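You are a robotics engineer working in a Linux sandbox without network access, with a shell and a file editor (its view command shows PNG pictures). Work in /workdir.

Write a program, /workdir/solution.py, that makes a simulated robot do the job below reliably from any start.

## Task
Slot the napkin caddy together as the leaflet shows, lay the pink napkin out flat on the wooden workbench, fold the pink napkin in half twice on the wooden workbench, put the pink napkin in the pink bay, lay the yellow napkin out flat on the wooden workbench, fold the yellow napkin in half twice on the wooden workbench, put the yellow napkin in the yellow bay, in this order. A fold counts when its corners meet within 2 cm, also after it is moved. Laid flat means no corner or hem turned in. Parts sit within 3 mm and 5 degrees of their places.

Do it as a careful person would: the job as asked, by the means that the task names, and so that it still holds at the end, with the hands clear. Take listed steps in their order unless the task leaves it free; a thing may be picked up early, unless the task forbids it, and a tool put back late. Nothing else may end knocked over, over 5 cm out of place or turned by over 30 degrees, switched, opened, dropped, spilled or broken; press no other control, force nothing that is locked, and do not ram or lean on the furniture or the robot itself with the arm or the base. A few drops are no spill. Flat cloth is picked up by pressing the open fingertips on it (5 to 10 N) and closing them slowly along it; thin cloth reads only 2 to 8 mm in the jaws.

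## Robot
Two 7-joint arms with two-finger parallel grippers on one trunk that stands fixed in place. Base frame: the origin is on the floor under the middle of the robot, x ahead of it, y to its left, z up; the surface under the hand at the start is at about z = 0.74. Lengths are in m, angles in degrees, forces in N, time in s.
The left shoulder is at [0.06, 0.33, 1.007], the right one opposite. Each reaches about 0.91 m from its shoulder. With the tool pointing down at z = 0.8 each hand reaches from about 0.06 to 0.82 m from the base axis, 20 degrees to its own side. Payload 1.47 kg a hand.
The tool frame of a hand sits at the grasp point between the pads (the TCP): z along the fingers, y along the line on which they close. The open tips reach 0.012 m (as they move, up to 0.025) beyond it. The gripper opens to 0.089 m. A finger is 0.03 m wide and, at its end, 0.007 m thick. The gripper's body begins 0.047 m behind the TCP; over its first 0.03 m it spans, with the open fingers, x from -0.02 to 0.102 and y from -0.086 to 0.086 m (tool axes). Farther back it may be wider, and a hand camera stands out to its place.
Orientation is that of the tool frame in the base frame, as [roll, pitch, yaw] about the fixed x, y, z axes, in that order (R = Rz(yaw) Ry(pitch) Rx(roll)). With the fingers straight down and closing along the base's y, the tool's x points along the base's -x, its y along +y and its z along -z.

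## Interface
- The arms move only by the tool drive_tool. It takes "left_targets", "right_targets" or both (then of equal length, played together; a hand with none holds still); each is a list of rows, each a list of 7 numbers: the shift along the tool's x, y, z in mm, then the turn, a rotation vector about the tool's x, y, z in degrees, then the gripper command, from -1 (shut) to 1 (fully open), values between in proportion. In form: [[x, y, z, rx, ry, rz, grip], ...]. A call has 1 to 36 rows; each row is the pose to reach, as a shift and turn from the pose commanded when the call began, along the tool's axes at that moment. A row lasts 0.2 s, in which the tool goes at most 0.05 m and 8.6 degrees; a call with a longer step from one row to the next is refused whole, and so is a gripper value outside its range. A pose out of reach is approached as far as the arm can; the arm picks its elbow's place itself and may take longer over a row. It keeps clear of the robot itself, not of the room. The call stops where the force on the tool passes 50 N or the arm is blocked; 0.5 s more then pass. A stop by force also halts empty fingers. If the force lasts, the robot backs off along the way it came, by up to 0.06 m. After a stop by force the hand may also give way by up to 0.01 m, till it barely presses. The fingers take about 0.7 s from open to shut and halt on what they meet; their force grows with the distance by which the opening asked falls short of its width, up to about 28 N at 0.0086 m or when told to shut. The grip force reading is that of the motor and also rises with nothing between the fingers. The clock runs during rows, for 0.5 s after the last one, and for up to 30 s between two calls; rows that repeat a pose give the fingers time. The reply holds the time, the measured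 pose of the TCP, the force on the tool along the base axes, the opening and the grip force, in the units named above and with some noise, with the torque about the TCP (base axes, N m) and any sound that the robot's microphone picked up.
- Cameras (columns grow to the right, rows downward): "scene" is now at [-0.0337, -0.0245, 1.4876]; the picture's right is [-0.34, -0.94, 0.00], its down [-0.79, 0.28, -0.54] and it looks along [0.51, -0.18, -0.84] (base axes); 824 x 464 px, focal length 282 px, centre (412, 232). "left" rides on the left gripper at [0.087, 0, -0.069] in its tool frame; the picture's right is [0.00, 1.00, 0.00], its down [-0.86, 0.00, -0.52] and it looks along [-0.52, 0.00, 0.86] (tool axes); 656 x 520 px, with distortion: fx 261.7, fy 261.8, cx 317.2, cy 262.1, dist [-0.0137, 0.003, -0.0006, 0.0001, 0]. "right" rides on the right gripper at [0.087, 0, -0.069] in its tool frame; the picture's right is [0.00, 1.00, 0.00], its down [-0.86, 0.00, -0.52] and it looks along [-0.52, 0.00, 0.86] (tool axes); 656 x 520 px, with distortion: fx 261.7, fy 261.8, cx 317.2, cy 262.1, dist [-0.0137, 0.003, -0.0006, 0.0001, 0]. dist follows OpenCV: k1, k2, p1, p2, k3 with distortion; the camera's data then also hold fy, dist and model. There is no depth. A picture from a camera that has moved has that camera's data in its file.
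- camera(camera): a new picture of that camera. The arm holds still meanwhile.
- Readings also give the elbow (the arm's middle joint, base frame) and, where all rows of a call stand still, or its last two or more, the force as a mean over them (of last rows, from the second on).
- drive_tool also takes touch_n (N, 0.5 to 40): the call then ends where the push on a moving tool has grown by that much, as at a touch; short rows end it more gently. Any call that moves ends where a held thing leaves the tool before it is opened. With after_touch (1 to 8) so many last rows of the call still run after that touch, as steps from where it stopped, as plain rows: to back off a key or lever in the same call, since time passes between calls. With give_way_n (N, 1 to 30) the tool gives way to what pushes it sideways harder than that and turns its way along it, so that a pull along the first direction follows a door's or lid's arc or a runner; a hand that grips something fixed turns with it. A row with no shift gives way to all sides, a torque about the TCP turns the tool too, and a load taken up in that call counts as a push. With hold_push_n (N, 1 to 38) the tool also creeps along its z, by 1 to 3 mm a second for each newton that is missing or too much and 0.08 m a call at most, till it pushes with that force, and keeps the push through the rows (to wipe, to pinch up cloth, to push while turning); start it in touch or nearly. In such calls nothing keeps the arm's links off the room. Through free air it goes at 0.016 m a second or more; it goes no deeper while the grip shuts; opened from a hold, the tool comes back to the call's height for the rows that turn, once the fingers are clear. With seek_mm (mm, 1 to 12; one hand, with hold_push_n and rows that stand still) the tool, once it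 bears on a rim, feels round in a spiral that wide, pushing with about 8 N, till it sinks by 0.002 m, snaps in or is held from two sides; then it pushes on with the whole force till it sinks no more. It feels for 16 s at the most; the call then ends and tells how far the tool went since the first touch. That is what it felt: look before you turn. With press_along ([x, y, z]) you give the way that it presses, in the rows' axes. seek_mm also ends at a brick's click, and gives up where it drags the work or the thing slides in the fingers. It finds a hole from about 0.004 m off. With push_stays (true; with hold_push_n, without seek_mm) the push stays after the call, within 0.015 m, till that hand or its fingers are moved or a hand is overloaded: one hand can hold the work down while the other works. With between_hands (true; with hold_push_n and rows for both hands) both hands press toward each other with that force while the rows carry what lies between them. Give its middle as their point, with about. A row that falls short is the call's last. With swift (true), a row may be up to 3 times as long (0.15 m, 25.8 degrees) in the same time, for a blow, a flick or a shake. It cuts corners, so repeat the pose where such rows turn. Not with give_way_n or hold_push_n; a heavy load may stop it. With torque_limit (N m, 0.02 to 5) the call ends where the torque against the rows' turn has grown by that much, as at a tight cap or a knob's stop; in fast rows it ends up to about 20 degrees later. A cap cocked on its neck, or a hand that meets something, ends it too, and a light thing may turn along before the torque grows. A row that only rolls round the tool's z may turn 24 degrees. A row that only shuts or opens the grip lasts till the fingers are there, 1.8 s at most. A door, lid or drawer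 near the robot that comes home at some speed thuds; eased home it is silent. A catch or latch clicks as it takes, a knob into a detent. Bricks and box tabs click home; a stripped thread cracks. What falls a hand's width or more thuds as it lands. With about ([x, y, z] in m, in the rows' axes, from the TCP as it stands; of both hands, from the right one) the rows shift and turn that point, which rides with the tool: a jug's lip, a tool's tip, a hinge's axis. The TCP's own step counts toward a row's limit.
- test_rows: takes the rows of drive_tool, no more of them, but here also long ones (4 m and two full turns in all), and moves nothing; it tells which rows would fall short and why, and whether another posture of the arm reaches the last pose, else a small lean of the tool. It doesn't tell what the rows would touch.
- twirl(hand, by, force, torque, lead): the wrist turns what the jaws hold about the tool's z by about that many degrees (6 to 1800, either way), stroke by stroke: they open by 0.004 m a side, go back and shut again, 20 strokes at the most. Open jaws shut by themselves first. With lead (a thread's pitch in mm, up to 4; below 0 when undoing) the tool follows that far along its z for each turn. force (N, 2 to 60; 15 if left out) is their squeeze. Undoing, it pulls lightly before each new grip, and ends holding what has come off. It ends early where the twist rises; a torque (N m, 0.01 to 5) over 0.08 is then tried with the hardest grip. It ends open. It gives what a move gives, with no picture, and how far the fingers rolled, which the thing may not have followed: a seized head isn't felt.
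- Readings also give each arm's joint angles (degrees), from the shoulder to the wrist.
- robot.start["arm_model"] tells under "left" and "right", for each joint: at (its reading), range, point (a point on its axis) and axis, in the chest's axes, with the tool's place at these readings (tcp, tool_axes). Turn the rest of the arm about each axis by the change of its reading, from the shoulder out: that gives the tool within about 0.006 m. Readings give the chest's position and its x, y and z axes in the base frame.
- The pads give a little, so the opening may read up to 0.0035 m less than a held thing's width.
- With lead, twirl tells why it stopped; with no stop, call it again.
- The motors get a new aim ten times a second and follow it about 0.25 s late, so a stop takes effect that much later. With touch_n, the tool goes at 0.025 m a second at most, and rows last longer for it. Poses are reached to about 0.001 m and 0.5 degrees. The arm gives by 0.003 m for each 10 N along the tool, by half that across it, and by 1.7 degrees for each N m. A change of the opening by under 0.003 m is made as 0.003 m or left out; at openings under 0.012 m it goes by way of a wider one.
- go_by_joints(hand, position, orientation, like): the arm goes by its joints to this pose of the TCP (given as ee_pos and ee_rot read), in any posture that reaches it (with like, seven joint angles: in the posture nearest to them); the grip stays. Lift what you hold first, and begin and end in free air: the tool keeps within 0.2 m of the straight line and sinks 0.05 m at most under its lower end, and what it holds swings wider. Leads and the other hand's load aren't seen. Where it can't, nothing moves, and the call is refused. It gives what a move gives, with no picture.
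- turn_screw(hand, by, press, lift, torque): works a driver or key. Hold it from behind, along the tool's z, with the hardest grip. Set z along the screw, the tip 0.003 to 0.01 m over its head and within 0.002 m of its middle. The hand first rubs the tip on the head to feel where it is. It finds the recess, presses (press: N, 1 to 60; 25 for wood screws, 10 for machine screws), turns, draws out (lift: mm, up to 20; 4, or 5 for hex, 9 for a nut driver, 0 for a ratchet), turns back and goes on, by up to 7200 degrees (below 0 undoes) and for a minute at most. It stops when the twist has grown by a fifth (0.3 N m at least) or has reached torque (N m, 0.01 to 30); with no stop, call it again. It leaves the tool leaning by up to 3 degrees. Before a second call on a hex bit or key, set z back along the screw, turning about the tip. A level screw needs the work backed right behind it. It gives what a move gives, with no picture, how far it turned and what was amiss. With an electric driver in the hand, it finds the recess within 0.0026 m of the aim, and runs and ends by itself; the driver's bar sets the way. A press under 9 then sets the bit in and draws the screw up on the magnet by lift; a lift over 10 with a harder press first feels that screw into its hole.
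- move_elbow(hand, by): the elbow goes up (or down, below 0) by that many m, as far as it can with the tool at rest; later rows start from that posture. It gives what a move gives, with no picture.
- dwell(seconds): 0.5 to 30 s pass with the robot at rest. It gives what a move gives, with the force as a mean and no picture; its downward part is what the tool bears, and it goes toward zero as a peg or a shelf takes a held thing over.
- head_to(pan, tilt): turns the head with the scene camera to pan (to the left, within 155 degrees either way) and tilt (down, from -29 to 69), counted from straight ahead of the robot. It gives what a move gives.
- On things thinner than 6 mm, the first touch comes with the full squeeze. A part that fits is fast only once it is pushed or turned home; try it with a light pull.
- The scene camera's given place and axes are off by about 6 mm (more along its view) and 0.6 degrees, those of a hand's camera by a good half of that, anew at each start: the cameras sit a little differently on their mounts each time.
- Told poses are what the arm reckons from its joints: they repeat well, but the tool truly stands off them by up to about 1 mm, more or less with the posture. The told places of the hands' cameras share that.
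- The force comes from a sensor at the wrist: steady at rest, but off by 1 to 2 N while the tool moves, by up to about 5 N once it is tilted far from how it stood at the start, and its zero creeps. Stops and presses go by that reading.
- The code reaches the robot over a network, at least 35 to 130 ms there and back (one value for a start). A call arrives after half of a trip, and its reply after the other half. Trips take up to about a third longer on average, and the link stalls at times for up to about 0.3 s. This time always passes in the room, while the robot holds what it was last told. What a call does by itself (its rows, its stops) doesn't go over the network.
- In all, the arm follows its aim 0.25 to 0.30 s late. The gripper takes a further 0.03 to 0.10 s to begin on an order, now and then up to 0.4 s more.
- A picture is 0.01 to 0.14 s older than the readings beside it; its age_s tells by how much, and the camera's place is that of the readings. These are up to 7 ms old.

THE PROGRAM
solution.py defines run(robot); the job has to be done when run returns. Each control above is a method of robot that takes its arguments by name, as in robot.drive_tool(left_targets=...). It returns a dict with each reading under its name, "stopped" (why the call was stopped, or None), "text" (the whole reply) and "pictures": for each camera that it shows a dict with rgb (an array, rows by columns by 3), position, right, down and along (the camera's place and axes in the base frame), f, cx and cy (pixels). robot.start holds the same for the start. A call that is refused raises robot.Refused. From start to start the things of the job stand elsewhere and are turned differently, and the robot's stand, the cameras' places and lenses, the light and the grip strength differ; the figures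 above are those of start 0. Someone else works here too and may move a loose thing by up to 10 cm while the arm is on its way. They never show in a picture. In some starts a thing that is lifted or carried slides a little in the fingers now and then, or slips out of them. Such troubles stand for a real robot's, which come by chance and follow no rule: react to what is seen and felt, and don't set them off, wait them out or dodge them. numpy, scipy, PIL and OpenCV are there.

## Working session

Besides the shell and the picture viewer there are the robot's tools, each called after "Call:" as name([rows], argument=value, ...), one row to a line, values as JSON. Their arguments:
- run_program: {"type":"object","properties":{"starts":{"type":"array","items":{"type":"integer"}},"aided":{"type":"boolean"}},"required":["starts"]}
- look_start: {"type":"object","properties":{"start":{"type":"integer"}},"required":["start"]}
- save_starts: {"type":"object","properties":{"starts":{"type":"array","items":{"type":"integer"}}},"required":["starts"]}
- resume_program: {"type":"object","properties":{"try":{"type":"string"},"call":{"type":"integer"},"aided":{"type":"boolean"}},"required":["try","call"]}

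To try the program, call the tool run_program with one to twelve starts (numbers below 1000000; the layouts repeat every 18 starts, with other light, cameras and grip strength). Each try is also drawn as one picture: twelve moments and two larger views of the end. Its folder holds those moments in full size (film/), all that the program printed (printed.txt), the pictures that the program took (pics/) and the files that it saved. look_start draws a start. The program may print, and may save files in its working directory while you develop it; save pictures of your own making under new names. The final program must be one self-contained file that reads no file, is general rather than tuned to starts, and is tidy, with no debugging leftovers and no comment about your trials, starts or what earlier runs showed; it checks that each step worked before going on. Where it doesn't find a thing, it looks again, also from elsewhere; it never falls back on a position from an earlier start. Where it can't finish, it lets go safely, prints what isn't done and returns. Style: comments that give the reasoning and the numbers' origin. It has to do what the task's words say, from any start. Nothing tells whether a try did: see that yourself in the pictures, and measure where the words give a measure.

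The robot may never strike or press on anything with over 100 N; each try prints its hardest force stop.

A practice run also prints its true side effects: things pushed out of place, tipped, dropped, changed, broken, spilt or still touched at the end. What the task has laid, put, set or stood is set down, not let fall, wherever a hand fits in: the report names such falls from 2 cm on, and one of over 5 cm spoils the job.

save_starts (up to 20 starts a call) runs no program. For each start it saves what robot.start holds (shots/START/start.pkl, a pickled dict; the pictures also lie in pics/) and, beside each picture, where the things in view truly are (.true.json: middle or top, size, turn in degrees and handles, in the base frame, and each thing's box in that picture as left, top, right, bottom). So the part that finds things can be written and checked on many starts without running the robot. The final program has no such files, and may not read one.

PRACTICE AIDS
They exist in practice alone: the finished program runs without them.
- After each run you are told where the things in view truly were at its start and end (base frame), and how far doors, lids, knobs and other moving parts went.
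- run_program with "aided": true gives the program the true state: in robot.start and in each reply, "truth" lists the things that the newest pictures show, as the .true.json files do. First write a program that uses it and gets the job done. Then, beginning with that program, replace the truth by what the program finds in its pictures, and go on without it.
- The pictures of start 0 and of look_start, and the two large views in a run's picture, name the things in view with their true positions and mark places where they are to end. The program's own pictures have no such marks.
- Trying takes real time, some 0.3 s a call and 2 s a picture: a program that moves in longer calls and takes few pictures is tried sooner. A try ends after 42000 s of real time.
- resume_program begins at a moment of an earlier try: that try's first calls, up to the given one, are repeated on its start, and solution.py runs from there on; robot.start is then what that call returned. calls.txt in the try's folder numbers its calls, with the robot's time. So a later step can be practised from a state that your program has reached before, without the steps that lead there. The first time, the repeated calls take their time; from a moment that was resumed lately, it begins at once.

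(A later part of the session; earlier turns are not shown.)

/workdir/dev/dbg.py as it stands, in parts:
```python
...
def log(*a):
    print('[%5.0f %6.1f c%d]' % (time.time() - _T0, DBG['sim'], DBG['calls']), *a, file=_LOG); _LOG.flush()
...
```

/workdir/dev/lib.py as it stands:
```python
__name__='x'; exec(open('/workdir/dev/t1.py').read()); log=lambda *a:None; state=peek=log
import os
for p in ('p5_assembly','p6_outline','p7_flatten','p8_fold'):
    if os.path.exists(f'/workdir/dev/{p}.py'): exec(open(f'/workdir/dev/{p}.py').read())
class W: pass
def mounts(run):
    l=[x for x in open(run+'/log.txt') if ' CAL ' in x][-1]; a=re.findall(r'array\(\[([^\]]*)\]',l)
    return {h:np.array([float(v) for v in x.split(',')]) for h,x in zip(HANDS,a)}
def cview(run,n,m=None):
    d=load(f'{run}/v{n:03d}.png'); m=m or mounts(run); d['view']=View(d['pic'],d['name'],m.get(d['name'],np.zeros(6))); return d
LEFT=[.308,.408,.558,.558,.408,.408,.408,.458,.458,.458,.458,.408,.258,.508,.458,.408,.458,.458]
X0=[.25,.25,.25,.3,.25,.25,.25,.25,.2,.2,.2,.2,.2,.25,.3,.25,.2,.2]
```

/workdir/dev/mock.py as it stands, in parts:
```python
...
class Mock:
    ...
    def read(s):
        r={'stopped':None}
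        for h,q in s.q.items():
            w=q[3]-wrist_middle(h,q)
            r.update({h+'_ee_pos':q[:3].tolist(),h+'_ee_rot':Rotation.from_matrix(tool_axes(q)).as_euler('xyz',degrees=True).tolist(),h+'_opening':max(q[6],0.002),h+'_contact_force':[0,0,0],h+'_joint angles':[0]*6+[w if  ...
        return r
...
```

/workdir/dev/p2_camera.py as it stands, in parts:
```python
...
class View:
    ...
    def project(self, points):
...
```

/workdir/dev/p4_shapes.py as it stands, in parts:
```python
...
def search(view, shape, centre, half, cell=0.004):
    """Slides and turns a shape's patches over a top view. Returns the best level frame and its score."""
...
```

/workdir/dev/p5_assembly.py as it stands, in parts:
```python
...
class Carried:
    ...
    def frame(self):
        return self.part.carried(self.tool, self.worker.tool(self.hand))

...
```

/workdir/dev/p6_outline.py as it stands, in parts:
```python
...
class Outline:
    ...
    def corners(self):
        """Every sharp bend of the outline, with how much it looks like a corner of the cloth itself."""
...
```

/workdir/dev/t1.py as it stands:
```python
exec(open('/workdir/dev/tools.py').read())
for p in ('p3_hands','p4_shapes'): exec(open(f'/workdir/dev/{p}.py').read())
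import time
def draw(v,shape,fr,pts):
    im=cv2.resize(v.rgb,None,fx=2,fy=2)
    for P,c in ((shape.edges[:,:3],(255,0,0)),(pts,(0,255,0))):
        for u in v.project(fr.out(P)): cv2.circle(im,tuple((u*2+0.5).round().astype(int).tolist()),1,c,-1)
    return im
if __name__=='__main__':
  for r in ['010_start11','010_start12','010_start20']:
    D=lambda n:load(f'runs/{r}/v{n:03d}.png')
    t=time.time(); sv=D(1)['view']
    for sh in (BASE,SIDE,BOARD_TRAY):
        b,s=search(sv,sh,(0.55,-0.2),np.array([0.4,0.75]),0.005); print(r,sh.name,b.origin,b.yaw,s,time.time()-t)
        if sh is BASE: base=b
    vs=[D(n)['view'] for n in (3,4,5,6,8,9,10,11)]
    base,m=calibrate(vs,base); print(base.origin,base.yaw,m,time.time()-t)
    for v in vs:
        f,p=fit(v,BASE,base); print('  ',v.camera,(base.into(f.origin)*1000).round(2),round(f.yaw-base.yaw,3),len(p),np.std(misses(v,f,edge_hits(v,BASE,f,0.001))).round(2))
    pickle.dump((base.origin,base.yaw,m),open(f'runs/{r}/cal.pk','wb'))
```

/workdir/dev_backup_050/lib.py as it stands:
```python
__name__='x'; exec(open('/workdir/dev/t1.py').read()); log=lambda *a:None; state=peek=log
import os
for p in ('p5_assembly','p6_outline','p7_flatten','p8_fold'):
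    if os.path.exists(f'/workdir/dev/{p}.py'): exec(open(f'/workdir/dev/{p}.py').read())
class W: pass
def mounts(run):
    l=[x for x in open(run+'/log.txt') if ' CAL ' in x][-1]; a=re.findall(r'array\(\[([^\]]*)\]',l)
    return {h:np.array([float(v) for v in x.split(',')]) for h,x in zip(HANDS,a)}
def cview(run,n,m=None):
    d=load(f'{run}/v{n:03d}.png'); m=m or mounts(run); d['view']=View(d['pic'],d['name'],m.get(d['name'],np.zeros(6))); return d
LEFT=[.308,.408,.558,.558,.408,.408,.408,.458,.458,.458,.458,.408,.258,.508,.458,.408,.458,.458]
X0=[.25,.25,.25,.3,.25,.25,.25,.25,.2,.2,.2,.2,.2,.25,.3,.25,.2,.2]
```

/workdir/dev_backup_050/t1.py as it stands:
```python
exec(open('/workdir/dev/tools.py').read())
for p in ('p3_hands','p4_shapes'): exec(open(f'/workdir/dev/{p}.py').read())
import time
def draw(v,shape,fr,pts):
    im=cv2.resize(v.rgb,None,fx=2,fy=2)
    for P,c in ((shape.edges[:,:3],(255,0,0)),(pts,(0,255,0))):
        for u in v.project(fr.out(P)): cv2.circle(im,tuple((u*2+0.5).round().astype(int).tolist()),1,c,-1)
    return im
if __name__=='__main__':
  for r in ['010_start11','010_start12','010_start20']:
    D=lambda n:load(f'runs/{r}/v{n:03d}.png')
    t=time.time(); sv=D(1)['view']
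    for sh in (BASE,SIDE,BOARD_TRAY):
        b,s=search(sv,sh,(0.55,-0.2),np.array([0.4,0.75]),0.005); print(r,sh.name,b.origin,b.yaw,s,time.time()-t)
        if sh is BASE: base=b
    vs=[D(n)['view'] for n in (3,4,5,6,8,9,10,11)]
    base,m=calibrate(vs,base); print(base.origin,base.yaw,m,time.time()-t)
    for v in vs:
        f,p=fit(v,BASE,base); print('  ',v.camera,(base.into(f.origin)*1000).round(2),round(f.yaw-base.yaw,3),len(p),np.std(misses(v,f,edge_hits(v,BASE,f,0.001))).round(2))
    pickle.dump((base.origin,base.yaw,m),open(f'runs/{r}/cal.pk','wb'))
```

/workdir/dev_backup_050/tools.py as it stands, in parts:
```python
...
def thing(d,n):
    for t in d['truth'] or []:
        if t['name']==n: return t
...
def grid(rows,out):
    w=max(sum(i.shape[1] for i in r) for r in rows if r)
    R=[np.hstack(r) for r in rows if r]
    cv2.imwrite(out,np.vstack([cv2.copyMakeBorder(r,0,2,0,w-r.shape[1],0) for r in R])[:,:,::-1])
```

```bash
cd /workdir && python3 dev/sum.py runs/051_start{91,93,95,98,101,106} | sed -E 's/(R\([^)]*\)) \1/\1/g; s/IRON IRON IRON IRON/I4/g; s/ +\| v/|v/g' | cut -c1-3300; cat dev/sh2.py
```

```text
== runs/051_start91 CAL0.5 SPACE 0.247 0.547 0.179 0.410|v44 c236 0.35|v46 c242 0.36 DRAG|v47 c250 0.35 DRAG|v48 c257 0.33|v49 c260 0.38 1.7 ONE p29|v50 c274 0.45 1.9 FLIP+12 p24,24 w230,24,24|v51 c292 0.53 R(y-22 140x246 g3/2/3/8 b39 d26) 2.6 FLIP-28 p20,20 w221,20,20|v52 c311 0.94 R(y0 245x253 g6/1/3/4 b3 d4) I4|v53 c334 0.95 R(y-0 250x253 g6/2/2/1 b5 d4) **FLAT [245,250,250,255,355,352] l15,15|v54 c349 0.51 R(y-1 127x256 g2/2/2/1 b2 d2) **FOLD1 [5,251,3,255,256,250]|v55 c356 0.49 R(y0 128x253 g4/1/4/1 b2 d3) over19 f24|v56 c368 0.26 R(y-0 130x131 g2/2/2/2 b2 d2) **FOLD2 [8,7,2,5,5,7]|v57 c376 0.25 R(y0 130x129 g2/1/3/2 b1 d2) over18 f29 o29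,33 BAY **INBAY [8,16,4,6,10,12] SPACE 0.247 0.547 0.179 0.410|v64 c413 0.33 1.4 ONE p29|v65 c426 0.38 1.2 FLIP+8 p79,15 w255,79,15|v66 c445 0.53 2.4 FLIP+36 p20,15 w217,20,15|v67 c464 0.96 R(y-1 253x252 g4/2/10/4 b3 d11)|v68 c472 0.94 R(y-1 250x253 g3/2/10/5 b4 d11) I4|v69 c495 0.96 R(y-1 252x253 g4/2/6/4 b3 d7) **FLAT [243,249,248,255,359,343] l15,0 p20 IRON|v70 c521 0.49 R(y-1 126x255 g1/4/2/1 b5 d3) **FOLD1 [4,250,9,253,254,249]|v71 c528 0.49 R(y-1 127x248 g2/4/6/5 b4 d6) over17|v72 c536 0.48 R(y-1 127x242 g2/4/7/6 b4 d7) SPOILT the folded yellow napkin could not be slid to the ben|v73 c538 0.48 2.4 STRA-1 p24,73 w208,24,20|v74 c557 0.47 2.5 STRA+2 p35,20 w227,35,20|v75 c576 0.47 2.2 STRA+0 p44,20 w231,44,20|v76 c595 0.45 2.3 STRA-3 p29,20 w225,29,20|v77 c614 0.45 2.3 STRA-1 p88,84 w229,92,84|v78 c633 0.46 2.5 FLIP-3 p29,20 w214,29,20|v79 c652 0.45 R(y-0 112x256 g5/4/9/5 b3 d6) 2.2 FLIP-1 p20,40 w231,20,40|v80 c671 0.52 1.8 STRA+1 p24,20 w235,24,20|v81 c690 0.51 1.6 STRA-2 p33,20 w237,33,20|v82 c709 0.5 2.3 STRA-3 p33,20 w238,29,20|v83 c728 0.52 1.5 STRA-0 p24,20 w235,24,20|v84 c747 0.52 2.1 FLIP-13 p24,20 w214,20,20|v85 c766 0.49 1.9 STRA-15 p15,20 w215,15,20|v86 c785 0.97 2.4 FLIP+0 p20,20 w223,20,20|v87 c804 0.95 R(y2 244x256 g3/3/2/2 b2 d5) I4|v88 c827 0.97 R(y1 249x256 g2/1/1/1 b4 d3) **FLAT [245,254,246,254,354,352] l15,15|v89 c842 0.5 R(y1 126x258 g1/4/5/0 b4 d3) **FOLD1 [2,255,4,253,257,251]|v90 c849 0.49 R(y0 127x256 g0/3/5/3 b4 d4) over20 f24|v91 c861 0.26 R(y-0 130x131 g2/4/2/2 b2 d4) **FOLD2 [15,16,3,5,4,15]|v92 c869 0.27 R(y0 132x129 g5/2/3/3 b2 d3) over18 f33 o33,33 BAY **INBAY [18,21,2,5,5,19]
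== runs/051_start93 CAL0.6 SPACE 0.297 0.580 0.220 0.561|v37 c206 0.21|v39 c212 0.24 0.0 ONE p31|v40 c226 0.36 1.1 FLIP+6 p19,91 w256,19,89|v41 c245 0.5 2.4 FLIP+48 p19,19 !!c253  row 6 (row 6: the arm is stretched; short by 0.012 m and 0.0 degrees) w200,19,19|v42 c265 0.95 R(y2 254x247 g9/2/7/5 b5 d5)|v43 c273 0.95 R(y-0 252x248 g12/3/7/4 b5 d8) I4|v44 c296 0.96 R(y-0 252x247 g8/1/2/3 b5 d7) I4 I4 I4 I4|v45 c372 0.95 R(y0 252x245 g7/1/1/6 b5 d6)|v46 c374 0.95 2.6 FLIP+92 p19,48 !!c382  row 5 (row 5: the arm is stretched; short by 0.021 m and 0.0 degrees) w221,19,24|v47 c394 0.95 R(y4 245x254 g1/7/4/2 b3 d7)|v48 c402 0.94 R(y0 244x254 g1/7/4/1 b3 d7) I4|v49 c425 0.97 R(y-0 249x254 g2/2/0/2 b3 d5) **FLAT [250,249,243,253,349,354] l17,17|v50 c440 0.49 R(y0 126x257 g2/0/5/0 b6 d3) **FOLD1 [1,251,6,256,252,255]|v51 c447 0.5 R(y0 127x255 g2/1/6/0 b5 d3) over21 f24|v52 c459 0.26 R(y-2 129x128 g3/1/3/1 b2 d2) **FOLD2 [3,4,6,7,4,4]|v53 c467 0.25 R(y1 127x128 g0/4/1/2 b3 d2) over18 f31 o31,31 BAY **INBAY [13,5,11,18,8,12] SPACE 0.297 0.580 0.221 0.560|v60 c504 0.21 0.0 ONE p24|v61 c518 0.49 2.3 STRA-10 p101,24 w225,101,24|v62 c537 0.8 2.4 FLIP+4 p19,19 w219,19,19|v63 c556 0.93 R(y3 243x251 g8/1/0/9 b4 d9)|v64 c564 0.93 R(y1 240x252 g8/1/0/11 b3 d9) I4|v65 c588 0.95 R(y1 246x253 g6/2/2/5 b8 d5) I4 I4 IRON IRON|v66 c639 0.95 R(y1 247x254 g7/2/1/4 b3 d6)|v67 c641 0.95 2.4 FLIP-0 p19,19 w216,19,19|v68 c660 0.95 R(y1 248x253 g0/6/9/3 b4 d6)|v69 c667 0.95 R(y-0 246x253 g0/5/9/3 b4 d7) I4|v70 c690 0.96 R(y-0 249x254 g1/2/3/2 b3 d3) **FLAT [245,250,248,258,358,350] l17,17|v71 c705 0.5 R(y-0 126x257 g0/2/1/2 b3 d2) **FOLD1 [6,252,1,257,258,251]|v72 c712 0.49 R(y-0 126x252 g0/2/4/5 b3 d5) over18|v73 c719 0.49 R(y-0 126x246 g0/2/6/6 b3 d5) SPOILT the folded yellow napkin could not be slid to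 the ben|v74 c721 0.49 0.0 ONE p24|v75 c735 0.48 2.3 FLIP-33 p19,19 w214,19,19|v76 c754 0.62 2.4 FLIP+65 p19,36 !!c761  row 5 (row 5: the arm is stretched; short by 0.033 m and 0.0 degrees) w209,19,36|v77 c773 0.93 R(y5 248x246 g10/2/2/11 b4 d7)|v78 c780 0.92 R(y1 246x246 g12/2/2/12 b5 d7) I4|v79 c803 0.95 R(y0 251x246 g10/1/0/4 b5 d4) I4 I4 IRON IRON|v80 c852 0.9 R(y3 249x240 g12/2/4/6 b7 d10)|v81 c854 0.9 2.3 FLIP+4 p19,19 w207,19,19|v82 c873 0.97 R(y-0 251x253 g6/4/5/1 b2 d6)|v83 c880 0.95 R(y-0 249x252 g6/5/5/1 b3 d7) I4|v84 c903 0.96 R(y1 251x252 g3/4/4/1 b3 d5) **FLAT [245,242,251,253,353,347] l17,17|v85 c918 0.5 R(y1 126x256 g3/1/3/2 b2 d2) **FOLD1 [248,1,253,11,248,253]|v86 c925 0.49 R(y-0 126x253 g2/1/6/3 b2 d4) over20 f91|v87 c937 0.24 R(y-0 129x126 g2/1/5/4 b3 d5) **FOLD2 [4,2,15,13,4,14]|v88 c945 0.25 R(y0 128x127 g2/8/5/2 b3 d6) over19 f41 o29,31 BAY **INBAY [5,1,38,32,6,37]
== runs/051_start95 CAL0.5 SPACE 0.249 0.549 0.241 0.410|v39 c208 0.23|v41 c214 0.3 0.0 ONE p29|v42 c227 0.43 0.5 STRA+21 p19,26 w126,19,26|v43 c246 0.53 1.3 FLIP+7 p26,26 w151,26,26|v44 c265 0.69 R(y2 252x181 g8/10/3/4 b11 d14) 1.6 FLIP+86 p83,26 !!c272  row 5 (row 5: the arm is stretched; short by 0.019 m and 0.0 degrees) w225,26,26|v45 c284 0.68 R(y-5 175x255 g2/10/2/3 b10 d7) 2.5 FLIP-6 p19,19 w216,19,19|v46 c303 0.97 R(y0 248x255 g2/3/2/3 b4 d3) I4|v47 c326 0.98 R(y0 250x255 g2/2/2/3 b5 d3) **FLAT [248,256,250,255,357,356] l16,16|v48 c341 0.51 R(y1 127x257 g1/2/1/0 b5 d2) **FOLD1 [2,257,3,255,257,255]|v49 c348 0.49 R(y-0 127x252 g1/3/4/0 b5 d3) over18|v50 c355 0.49 R(y-0 127x248 g1/3/6/0 b4 d4) over19|v51 c362 0.48 R(y-0 127x242 g2/2/6/0 b4 d4) SPOILT the folded pink napkin could not be slid to the bench|v52 c364 0.48 2.5 STRA-0 p45,19 w204,38,19|v53 c383 0.5 2.5 FLIP-1 p48,16 w220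,48,16|v54 c402 0.59 2.2 FLIP+56 p19,19 !!c410  row 7 (row 7: the arm is stretched; short by 0.006 m and 0.0 degrees) w219,19,19|v55 c422 0.94 R(y2 247x252 g3/2/0/3 b8 d3) I4|v56 c445 0.96 R(y2 250x251 g1/1/1/2 b7 d3) **FLAT [253,248,250,255,359,352] l16,16|v57 c460 0.5 R(y2 127x256 g1/3/2/2 b3 d2) **FOLD1 [247,7,250,9,251,246]|v58 c467 0.49 R(y-0 128x256 g1/3/4/2 b3 d3) over20 f19|v59 c479 0.26 R(y-1 130x129 g2/4/2/4 b2 d2) **FOLD2 [5,6,14,5,10,8]|v60 c487 0.25 R(y0 130x130 g3/2/4/3 b1 d3) over19 f32 o32,32 BAY **INBAY [7,3,18,12,10,15] SPACE 0.248 0.548 0.241 0.410|v67 c524 0.23 0.0 ONE p16|v68 c538 0.38 1.7 FLIP+12 p19,26 w206,19,26|v69 c557 0.93 R(y5 249x246 g8/0/11/2 b5 d8)|v70 c564 0.94 R(y3 248x248 g7/1/12/2 b4 d7) I4|v71 c587 0.96 R(y3 249x250 g6/2/4/3 b4 d6) **FLAT [252,246,246,250,363,340] l16,16|v72 c602 0.5 R(y4 125x254 g1/0/1/0 b3 d2) **FOLD1 [252,10,251,8,259,243]|v73 c609 0.49 R(y0 125x250 g2/0/4/1 b4 d4) over19 f26|v74 c621 0.24 R(y-0 129x126 g0/1/4/2 b3 d2) **FOLD2 [12,11,6,6,1,6]|v75 c629 0.26 R(y-0 129x128 g2/4/4/1 b3 d4) over19 f32 o29,32 BAY **INBAY [15,11,6,5,9,10]
== runs/051_start98 CAL0.4 SPACE 0.195 0.468 0.122 0.461|v37 c213 0.26|v39 c219 0.35 0.0 ONE p16|v40 c233 0.4 1.8 STRA-7 p56,20 w255,28,20|v41 c252 0.64 2.5 FLIP-35 p16,20 w223,16,20|v42 c271 0.96 R(y3 250x251 g6/8/2/2 b4 d8)|v43 c279 0.96 R(y1 249x252 g4/8/2/4 b5 d8) !!c283 the arm would meet the robot's body; short by 0.003 m and 0.0 degrees) I4|v44 c303 0.97 R(y1 250x253 g3/4/1/2 b4 d3) **FLAT [249,240,252,251,355,346] l8,16 !!c309 the arm would meet the robot's body; short by 0.015 m and 0.0 degrees)|v45 c319 0.51 R(y0 128x253 g2/2/4/0 b6 d5) **FOLD1 [249,5,253,3,253,249]|v46 c326 0.51 R(y1 127x252 g2/3/4/1 b8 d4) over21 f20|v47 c338 0.27 R(y-0 129x129 g1/3/2/3 b2 d2) **FOLD2 [7,5,7,5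,5,8]|v48 c346 0.26 R(y1 128x130 g1/2/3/1 b2 d2) over16 f32 o32,32 BAY **INBAY [8,9,16,4,17,8] SPACE 0.196 0.468 0.123 0.462|v55 c383 0.26 1.0 ONE p16|v56 c397 0.47 1.7 FLIP+17 p16,20 w200,16,20|v57 c416 0.96 R(y-3 252x251 g5/12/6/3 b3 d8)|v58 c424 0.96 R(y-0 250x251 g9/11/5/5 b4 d8) !!c431 4: the arm would meet the other arm; short by 0.033 m and 0.0 degrees) !!c432 1: the arm would meet the other arm; short by 0.035 m and 0.0 degrees) IRON !!c433 1: the arm would meet the other arm; short by 0.035 m and 0.0 degrees) !!c434 1: the arm would meet the other arm; short by 0.035 m and 0.0 degrees) IRON IRON IRON|v59 c454 0.96 R(y-0 250x251 g6/8/0/4 b3 d8) !!c461 4: the arm would meet the other arm; short by 0.035 m and 0.0 degrees) !!c462 1: the arm would meet the other arm; short by 0.035 m and 0.0 degrees) IRON !!c463 1: the arm would meet the other arm; short by 0.036 m and 0.0 degrees) !!c464 1: the arm would meet the other arm; short by 0.036 m and 0.0 degrees) IRON IRON IRON !!c485 4 at its end (1 is at the shoulder); short by 0.005 m and 0.0 degrees) I4 I4 I4|v60 c536 0.97 R(y-1 252x251 g6/6/0/5 b3 d8) **FLAT [249,244,247,251,355,345] l12,16|v61 c551 0.51 R(y-2 126x259 g8/1/3/1 b3 d4) **FOLD1 [251,9,251,11,260,242]|v62 c558 0.5 R(y0 126x254 g4/2/3/3 b3 d2) over21 f24|v63 c570 0.25 R(y-0 128x128 g0/1/2/3 b3 d2) **FOLD2 [14,8,7,5,9,9]|v64 c578 0.26 R(y1 129x127 g1/4/4/0 b2 d3) over16|v65 c587 0.25 R(y-0 129x127 g1/3/5/0 b2 d3) over18 f32 o32,32 BAY **INBAY [10,8,9,2,11,9]
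== runs/051_start101 CAL0.3 SPACE 0.199 0.499 0.074 0.413|v53 c297 0.3 DRAG|v54 c304 0.3 DRAG|v55 c311 0.31 DRAG|v56 c318 0.3|v58 c324 0.21 0.0 ONE p24|v59 c337 0.44 1.2 FLIP+18 p20,24 w189,20,24|v60 c356 0.93 R(y1 249x249 g6/7/3/6 b4 d9) I4|v61 c379 0.94 R(y2 250x252 g4/25/4/5 b4 d20) I4 I4 I4 I4|v62 c455 0.94 R(y2 252x252 g6/25/3/4 b3 d20)|v63 c457 0.94 2.5 FLIP+2 p20,20 w223,20,20|v64 c476 0.95 R(y2 244x255 g12/1/1/3 b2 d10) I4|v65 c499 0.96 R(y2 247x255 g8/1/0/1 b5 d8) I4 I4 I4 I4|v66 c577 0.96 R(y2 251x253 g6/1/1/1 b4 d6) **FLAT [249,245,248,254,357,347] l17,17|v67 c592 0.5 R(y2 126x257 g0/2/3/0 b5 d2) **FOLD1 [7,249,1,255,255,249]|v68 c599 0.49 R(y-0 126x254 g1/3/5/0 b4 d4) over21 f24|v69 c611 0.26 R(y-0 129x128 g1/2/3/2 b2 d2) **FOLD2 [4,16,10,5,14,6]|v70 c619 0.26 R(y2 129x130 g2/2/2/1 b3 d2) over19|v71 c628 0.25 R(y1 129x130 g2/2/2/1 b2 d2) over19 f31 o31,31 BAY **INBAY [1,22,12,10,21,10] SPACE 0.199 0.499 0.074 0.413|v78 c664 0.3 0.5 ONE p27|v79 c678 0.36 1.6 FLIP+3 p20,17 w240,20,17|v80 c697 0.51 2.3 FLIP-19 p20,24 w215,20,24|v81 c716 0.96 R(y0 251x253 g8/1/10/4 b2 d6) I4|v82 c740 0.96 R(y0 252x253 g5/0/7/3 b3 d4) **FLAT [251,253,255,246,355,355] l0,17 p20 IRON|v83 c764 0.5 R(y1 127x256 g2/2/3/2 b5 d3) **FOLD1 [250,13,253,3,255,248]|v84 c771 0.5 R(y0 127x253 g1/3/4/0 b6 d3) over22 f24|v85 c784 0.26 R(y-1 128x127 g1/2/1/2 b2 d2) **FOLD2 [4,8,9,2,9,4]|v86 c792 0.26 R(y1 127x128 g1/2/3/8 b2 d6) over18 f37 o31,31 BAY **INBAY [5,10,19,7,12,10]
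== runs/051_start106 CAL0.7 SPACE 0.200 0.486 0.120 0.461|v40 c222 0.3|v42 c228 0.28 0.0 ONE p24|v43 c242 0.5 -0.0 ONE p18|v44 c256 0.53 2.0 FLIP+18 p21,21 w217,21,21|v45 c275 0.96|v46 c278 0.3|v47 c281 0.96 DRAG|v48 c290 0.3|v49 c293 0.96 R(y2 251x254 g2/6/3/5 b2 d7)|v50 c301 0.96 R(y0 249x254 g3/6/3/6 b2 d6) I4|v51 c324 0.97 R(y1 252x253 g3/7/3/1 b2 d4) **FLAT [248,244,250,255,352,352] l18,18|v52 c339 0.51 R(y0 127x257 g2/3/1/2 b4 d3) **FOLD1 [20,242,3,253,250,245]|v53 c346 0.49 R(y-1 127x254 g2/3/3/3 b5 d4) over20 f24|v54 c358 0.25 R(y-0 129x132 g4/3/2/2 b2 d3) **FOLD2 [18,15,3,10,9,15]|v55 c366 0.27 R(y0 132x130 g3/2/1/3 b3 d3) over19 f35 o32,32 BAY **INBAY [20,7,4,18,13,3] SPACE 0.198 0.484 0.120 0.461|v62 c403 0.3 1.5 ONE p18|v63 c417 0.46 2.4 STRA-16 p21,18 w209,21,18|v64 c436 0.97 2.4 FLIP+1 p21,21 w214,21,21|v65 c455 0.96 R(y1 249x253 g7/11/1/6 b3 d8)|v66 c463 0.96 R(y0 247x253 g7/11/1/6 b2 d8) !!c467 the arm would meet the robot's body; short by 0.004 m and 0.0 degrees) I4|v67 c486 0.99 R(y-0 251x253 g2/3/1/2 b3 d5) **FLAT [251,248,251,245,358,345] l18,18|v68 c501 0.53 R(y-1 126x256 g0/2/2/2 b4 d2) **FOLD1 [255,2,252,6,257,250]|v69 c508 0.5 R(y-0 126x251 g1/3/4/1 b4 d4) over21 f24|v70 c520 0.26 R(y-0 128x129 g0/0/3/2 b3 d2) **FOLD2 [9,3,3,6,6,5]|v71 c528 0.25 R(y0 131x127 g0/4/4/1 b3 d3) over19 f32 o32,32 BAY **INBAY [4,3,9,10,5,7]
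exec(open('/workdir/dev/lib.py').read())
# sh2.py px colour run:a,b,c-d ... : top views with true corners and their heights (mm)
px=int(sys.argv[1]); name=sys.argv[2]+' napkin'; ims=[]
for a in sys.argv[3:]:
    r,ns=a.split(':'); r='/workdir/runs/'+r.replace('_','_start'); m=mounts(r) if ' CAL ' in open(r+'/log.txt').read() else {'x':0}
    for part in ns.split(','):
        lo,hi=(part.split('-')*2)[:2]
        for n in range(int(lo),int(hi)+1):
            d=cview(r,n,m); T=thing(d,name); v=d['view']
            if T is None or np.linalg.norm(v.frame.origin-T['centre'])<0.22 or T['top_z']>0.84: im=cv2.resize(v.rgb[20:480,88:548],(px,px))
            else:
                c=np.array(T['own_corners']); half=max(0.11,np.abs(c[:,:2]-T['centre'][:2]).max()+0.035)
                t=TopView(v,T['centre'],half,0.742,2*half/px); im=cv2.resize(np.ascontiguousarray(t.rgb[::-1,::-1]),(px,px))
                for i,p in enumerate(c):
                    u=tuple(int(k) for k in (px-(p[:2]-t.corner)/t.cell)[::-1]); cv2.circle(im,u,2,(0,0,255),-1); cv2.putText(im,'%d:%d'%(i,round((p[2]-0.741)*1000)),(min(u[0],px-40),u[1]-4),0,0.42,(0,0,255),1)
            cv2.putText(im,'%s v%d %s'%(a.split(':')[0][-3:],n,T and T['lies_open']),(2,px-4),0,0.45,(0,255,0),1); ims.append(im)
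n=1800//px; grid([ims[i:i+n] for i in range(0,len(ims),n)],'/workdir/dev/v.png')
```

```bash
cd /workdir && cat > dev/corners.py <<'EOF'
import sys,re,ast,numpy as np
# corners.py runs : history of the 4 corners (A far-left, B far-right, C near-left, D near-right at FLAT): heights, and offsets in the stack
for r in sys.argv[1:]:
    rec={}; bay=''
    for l in open(r+'/log.txt'):
        m=re.search(r'STATE (\w+) open ([\d.]+) top ([\d.]+) d \[[^\]]*\] (\[\[.*\]\])',l)
        if ' BAY ' in l: a=[float(x) for x in re.findall(r'-?[\d.]+(?:e-?\d+)?',l.split('BAY')[1])]; bay='yaw%.0f roll%.0f'%(a[7],a[9])
        if not m: continue
        t=m.group(1); c=np.array(ast.literal_eval(m.group(4)))*1000
        if t=='peek': rec.setdefault('peek',[]).append(c); continue
        if t=='FLAT':
            rec={}; far=np.argsort(-c[:,0]); order=sorted(far[:2],key=lambda i:-c[i,1])+sorted(far[2:],key=lambda i:-c[i,1])
        rec[t]=c
        if t=='INBAY':
            def h(k,z=741): return '/'.join('%d'%round(v-z) for v in rec[k][order,2])
            def sp(k): c=rec[k]; return max(np.linalg.norm(a-b) for a in c for b in c)
            def sh(k): c=rec[k][:,:2]; return max(np.linalg.norm(a-b) for a in c for b in c)
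            o=(c[order,:2]-np.median(c[:,:2],0)).round().astype(int).tolist()
            print(r[-6:],'flat',h('FLAT'),'f1',h('FOLD1'),'f2',h('FOLD2'),'%.0f'%sp('FOLD2'),'| held',['%.0f'%max(np.linalg.norm(a-b) for a in p for b in p) for p in rec.get('peek',[])],'| bay',h('INBAY',749),str(o).replace(' ',''),'3D %.0f 2D %.0f'%(sp('INBAY'),sh('INBAY')),bay)
EOF
python3 dev/corners.py runs/051_*; python3 dev/sh2.py 300 yellow 051_93:84-88,91 051_91:88-92,95 && cp dev/v.png dev/v1.png && python3 dev/sh2.py 300 pink 051_95:48-51 051_104:43-44 051_90:47-48,53-54,59-62,66  051_106:51-52,58 && cp dev/v.png dev/v2.png
```

```text
art101 flat 9/7/0/10 f1 1/8/0/6 f2 7/2/16/1 16 | held ['8', '18'] | bay 7/1/17/0 [[-3,3],[3,-3],[-2,11],[2,-3]] 3D 22 2D 15 yaw-177 roll16
art101 flat 0/10/0/0 f1 13/1/0/0 f2 1/0/9/0 10 | held ['11', '25'] | bay 8/6/0/8 [[2,2],[-2,-2],[8,5],[-8,-2]] 3D 19 2D 17 yaw3 roll-16
art106 flat 3/7/0/0 f1 11/2/0/0 f2 2/1/10/0 18 | held ['15', '26'] | bay 2/3/0/4 [[-3,-4],[2,1],[15,5],[-2,-1]] 3D 20 2D 20 yaw-0 roll-16
art106 flat 10/12/9/6 f1 7/5/5/6 f2 6/5/6/4 9 | held ['9', '71'] | bay 7/4/7/4 [[0,-2],[0,0],[0,8],[4,0]] 3D 10 2D 10 yaw-180 roll16
tart90 flat 0/6/7/9 f1 13/5/5/4 f2 1/0/19/1 39 | held ['217', '124'] | bay 0/4/-1/4 [[18,-78],[2,54],[-22,-50],[-2,50]] 3D 132 2D 132 yaw-360 roll16
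tart90 flat 10/10/12/0 f1 8/1/6/0 f2 2/1/3/0 13 | held ['14', '12'] | bay 3/0/3/0 [[-1,0],[-1,0],[1,12],[1,-4]] 3D 16 2D 16 yaw-180 roll16
tart91 flat 10/9/0/1 f1 0/2/0/2 f2 5/2/9/2 8 | held ['6', '29'] | bay 0/4/0/6 [[2,0],[-2,0],[8,6],[-6,0]] 3D 16 2D 15 yaw0 roll-16
tart91 flat 11/10/0/9 f1 0/5/0/5 f2 4/2/17/1 17 | held ['7', '16'] | bay 4/1/16/0 [[-4,0],[1,0],[3,12],[-1,-2]] 3D 22 2D 15 yaw-180 roll16
tart93 flat 10/15/7/0 f1 0/3/0/0 f2 4/2/5/0 7 | held ['7', '24'] | bay 0/2/0/12 [[-2,-4],[2,0],[9,4],[-4,0]] 3D 18 2D 14 yaw0 roll-16
tart93 flat 0/12/0/10 f1 10/9/0/8 f2 2/2/15/1 16 | held ['39', '37'] | bay 4/3/19/2 [[1,2],[-1,-2],[19,24],[-1,-4]] 3D 38 2D 34 yaw-180 roll16
tart95 flat 11/6/2/0 f1 6/9/0/0 f2 8/5/14/0 14 | held ['6', '25'] | bay 2/5/0/16 [[2,0],[-2,-5],[5,1],[-4,0]] 3D 18 2D 9 yaw-0 roll-16
tart95 flat 9/5/1/0 f1 1/4/0/0 f2 3/3/4/0 12 | held ['16', '18'] | bay 3/2/4/0 [[0,0],[0,-6],[-6,1],[10,0]] 3D 16 2D 15 yaw-180 roll16
tart98 flat 0/12/-1/9 f1 -1/6/-1/5 f2 5/0/6/0 8 | held ['8', '20'] | bay 1/5/0/4 [[5,0],[-3,0],[3,4],[-12,0]] 3D 17 2D 17 yaw-5 roll-16
tart98 flat 7/10/-5/-1 f1 6/-2/0/-1 f2 7/0/9/-1 14 | held ['8', '16'] | bay 7/0/7/-1 [[0,0],[0,-7],[-2,2],[4,0]] 3D 12 2D 9 yaw-185 roll16
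```

View /workdir/dev/v1.png

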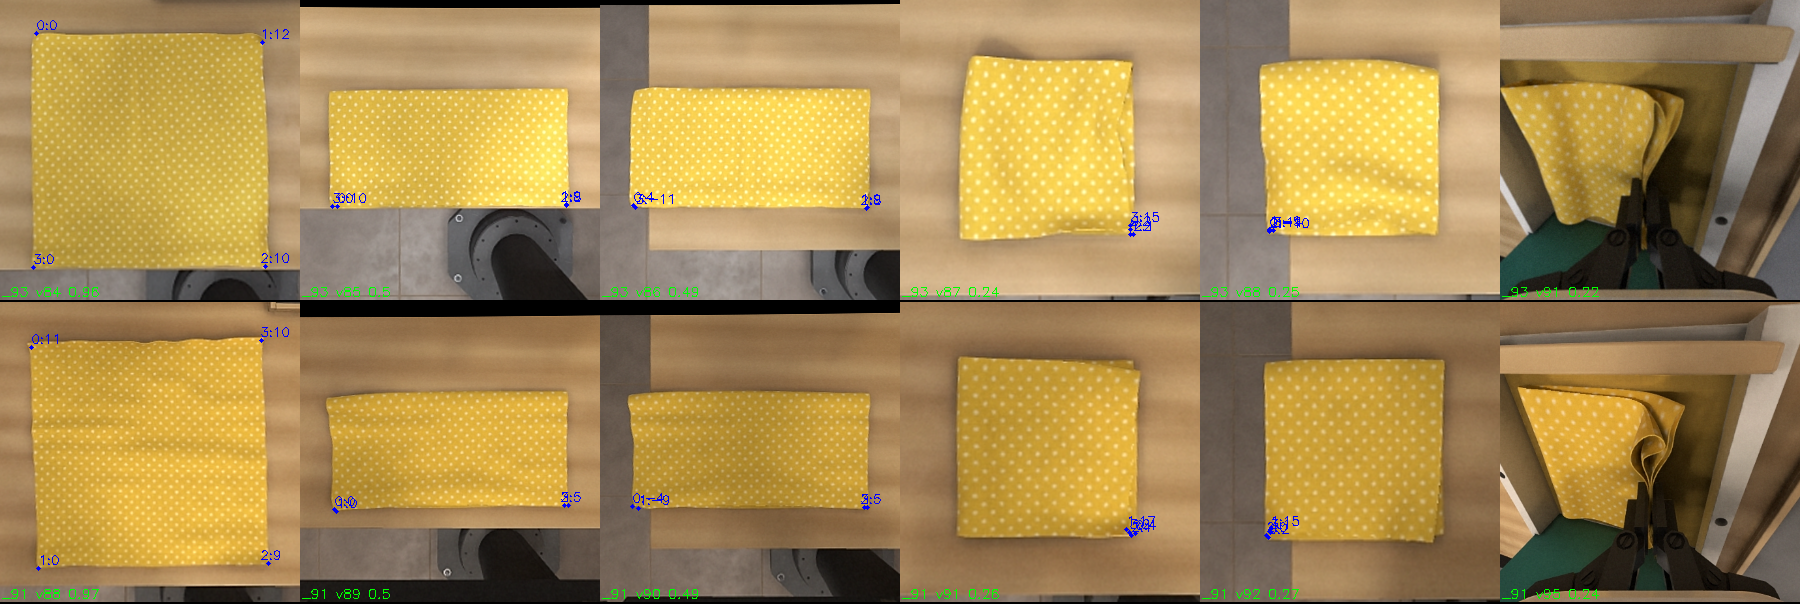

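View /workdir/dev/v2.png

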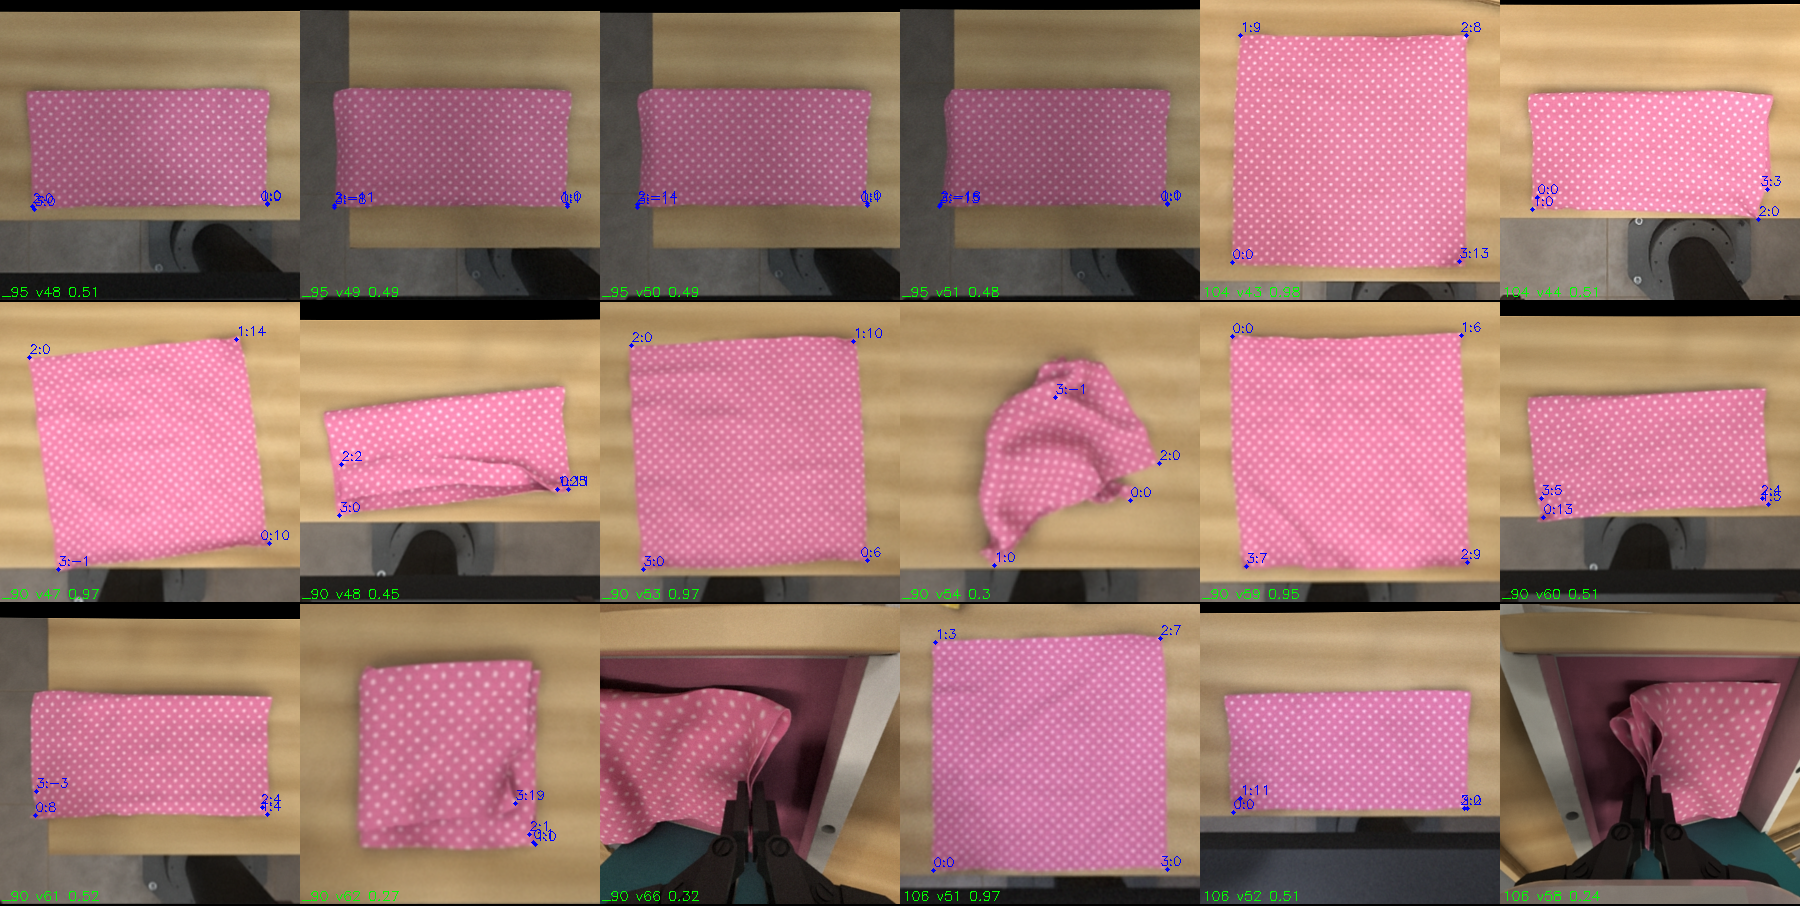

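```bash
cd /workdir && cat > dev/zoomc.py <<'EOF'
exec(open('/workdir/dev/lib.py').read())
# zoomc.py px half run:colour:n,... : raw-picture zoom round the true corners (mean), labelled
px=int(sys.argv[1]); half=float(sys.argv[2]); ims=[]
for a in sys.argv[3:]:
    r,col,ns=a.split(':'); r='/workdir/runs/'+r.replace('_','_start'); m=mounts(r) if ' CAL ' in open(r+'/log.txt').read() else {'x':0}
    for n in ns.split(','):
        d=cview(r,int(n),m); T=thing(d,{'p':'pink','y':'yellow'}[col]+' napkin'); v=d['view']
        if T is None: ims.append(cv2.resize(v.rgb[20:480,88:548],(px,px))); continue
        c=np.array(T['own_corners']); mid=np.median(c,0); u=v.project(mid); h=half*262/np.linalg.norm(mid-v.frame.origin); k=px/2/h
        im=cv2.warpAffine(v.rgb,np.array([[k,0,px/2-k*u[0]],[0,k,px/2-k*u[1]]]),(px,px),flags=cv2.INTER_CUBIC)
        for i,p in enumerate(c):
            q=tuple(int(x) for x in (v.project(p)-u)*k+px/2); cv2.circle(im,q,2,(0,0,255),-1); cv2.putText(im,'%d:%d'%(i,round((p[2]-c[:,2].min())*1000)),(q[0]+3,q[1]-3),0,0.4,(0,0,255),1)
        cv2.putText(im,'%s v%s'%(a.split(':')[0][-3:],n),(2,px-4),0,0.45,(0,255,0),1); ims.append(im)
n=1800//px; grid([ims[i:i+n] for i in range(0,len(ims),n)],'/workdir/dev/v.png')
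EOF
python3 dev/zoomc.py 300 0.05 051_91:y:91,92,93,95,96 051_106:y:75 051_101:p:69,71,72,74,75 051_90:y:82 051_95:p:59,60,61,63,64 051_98:p:52 051_91:p:56,57,58,60,61 051_93:p:57
```

```text
(no output)
```

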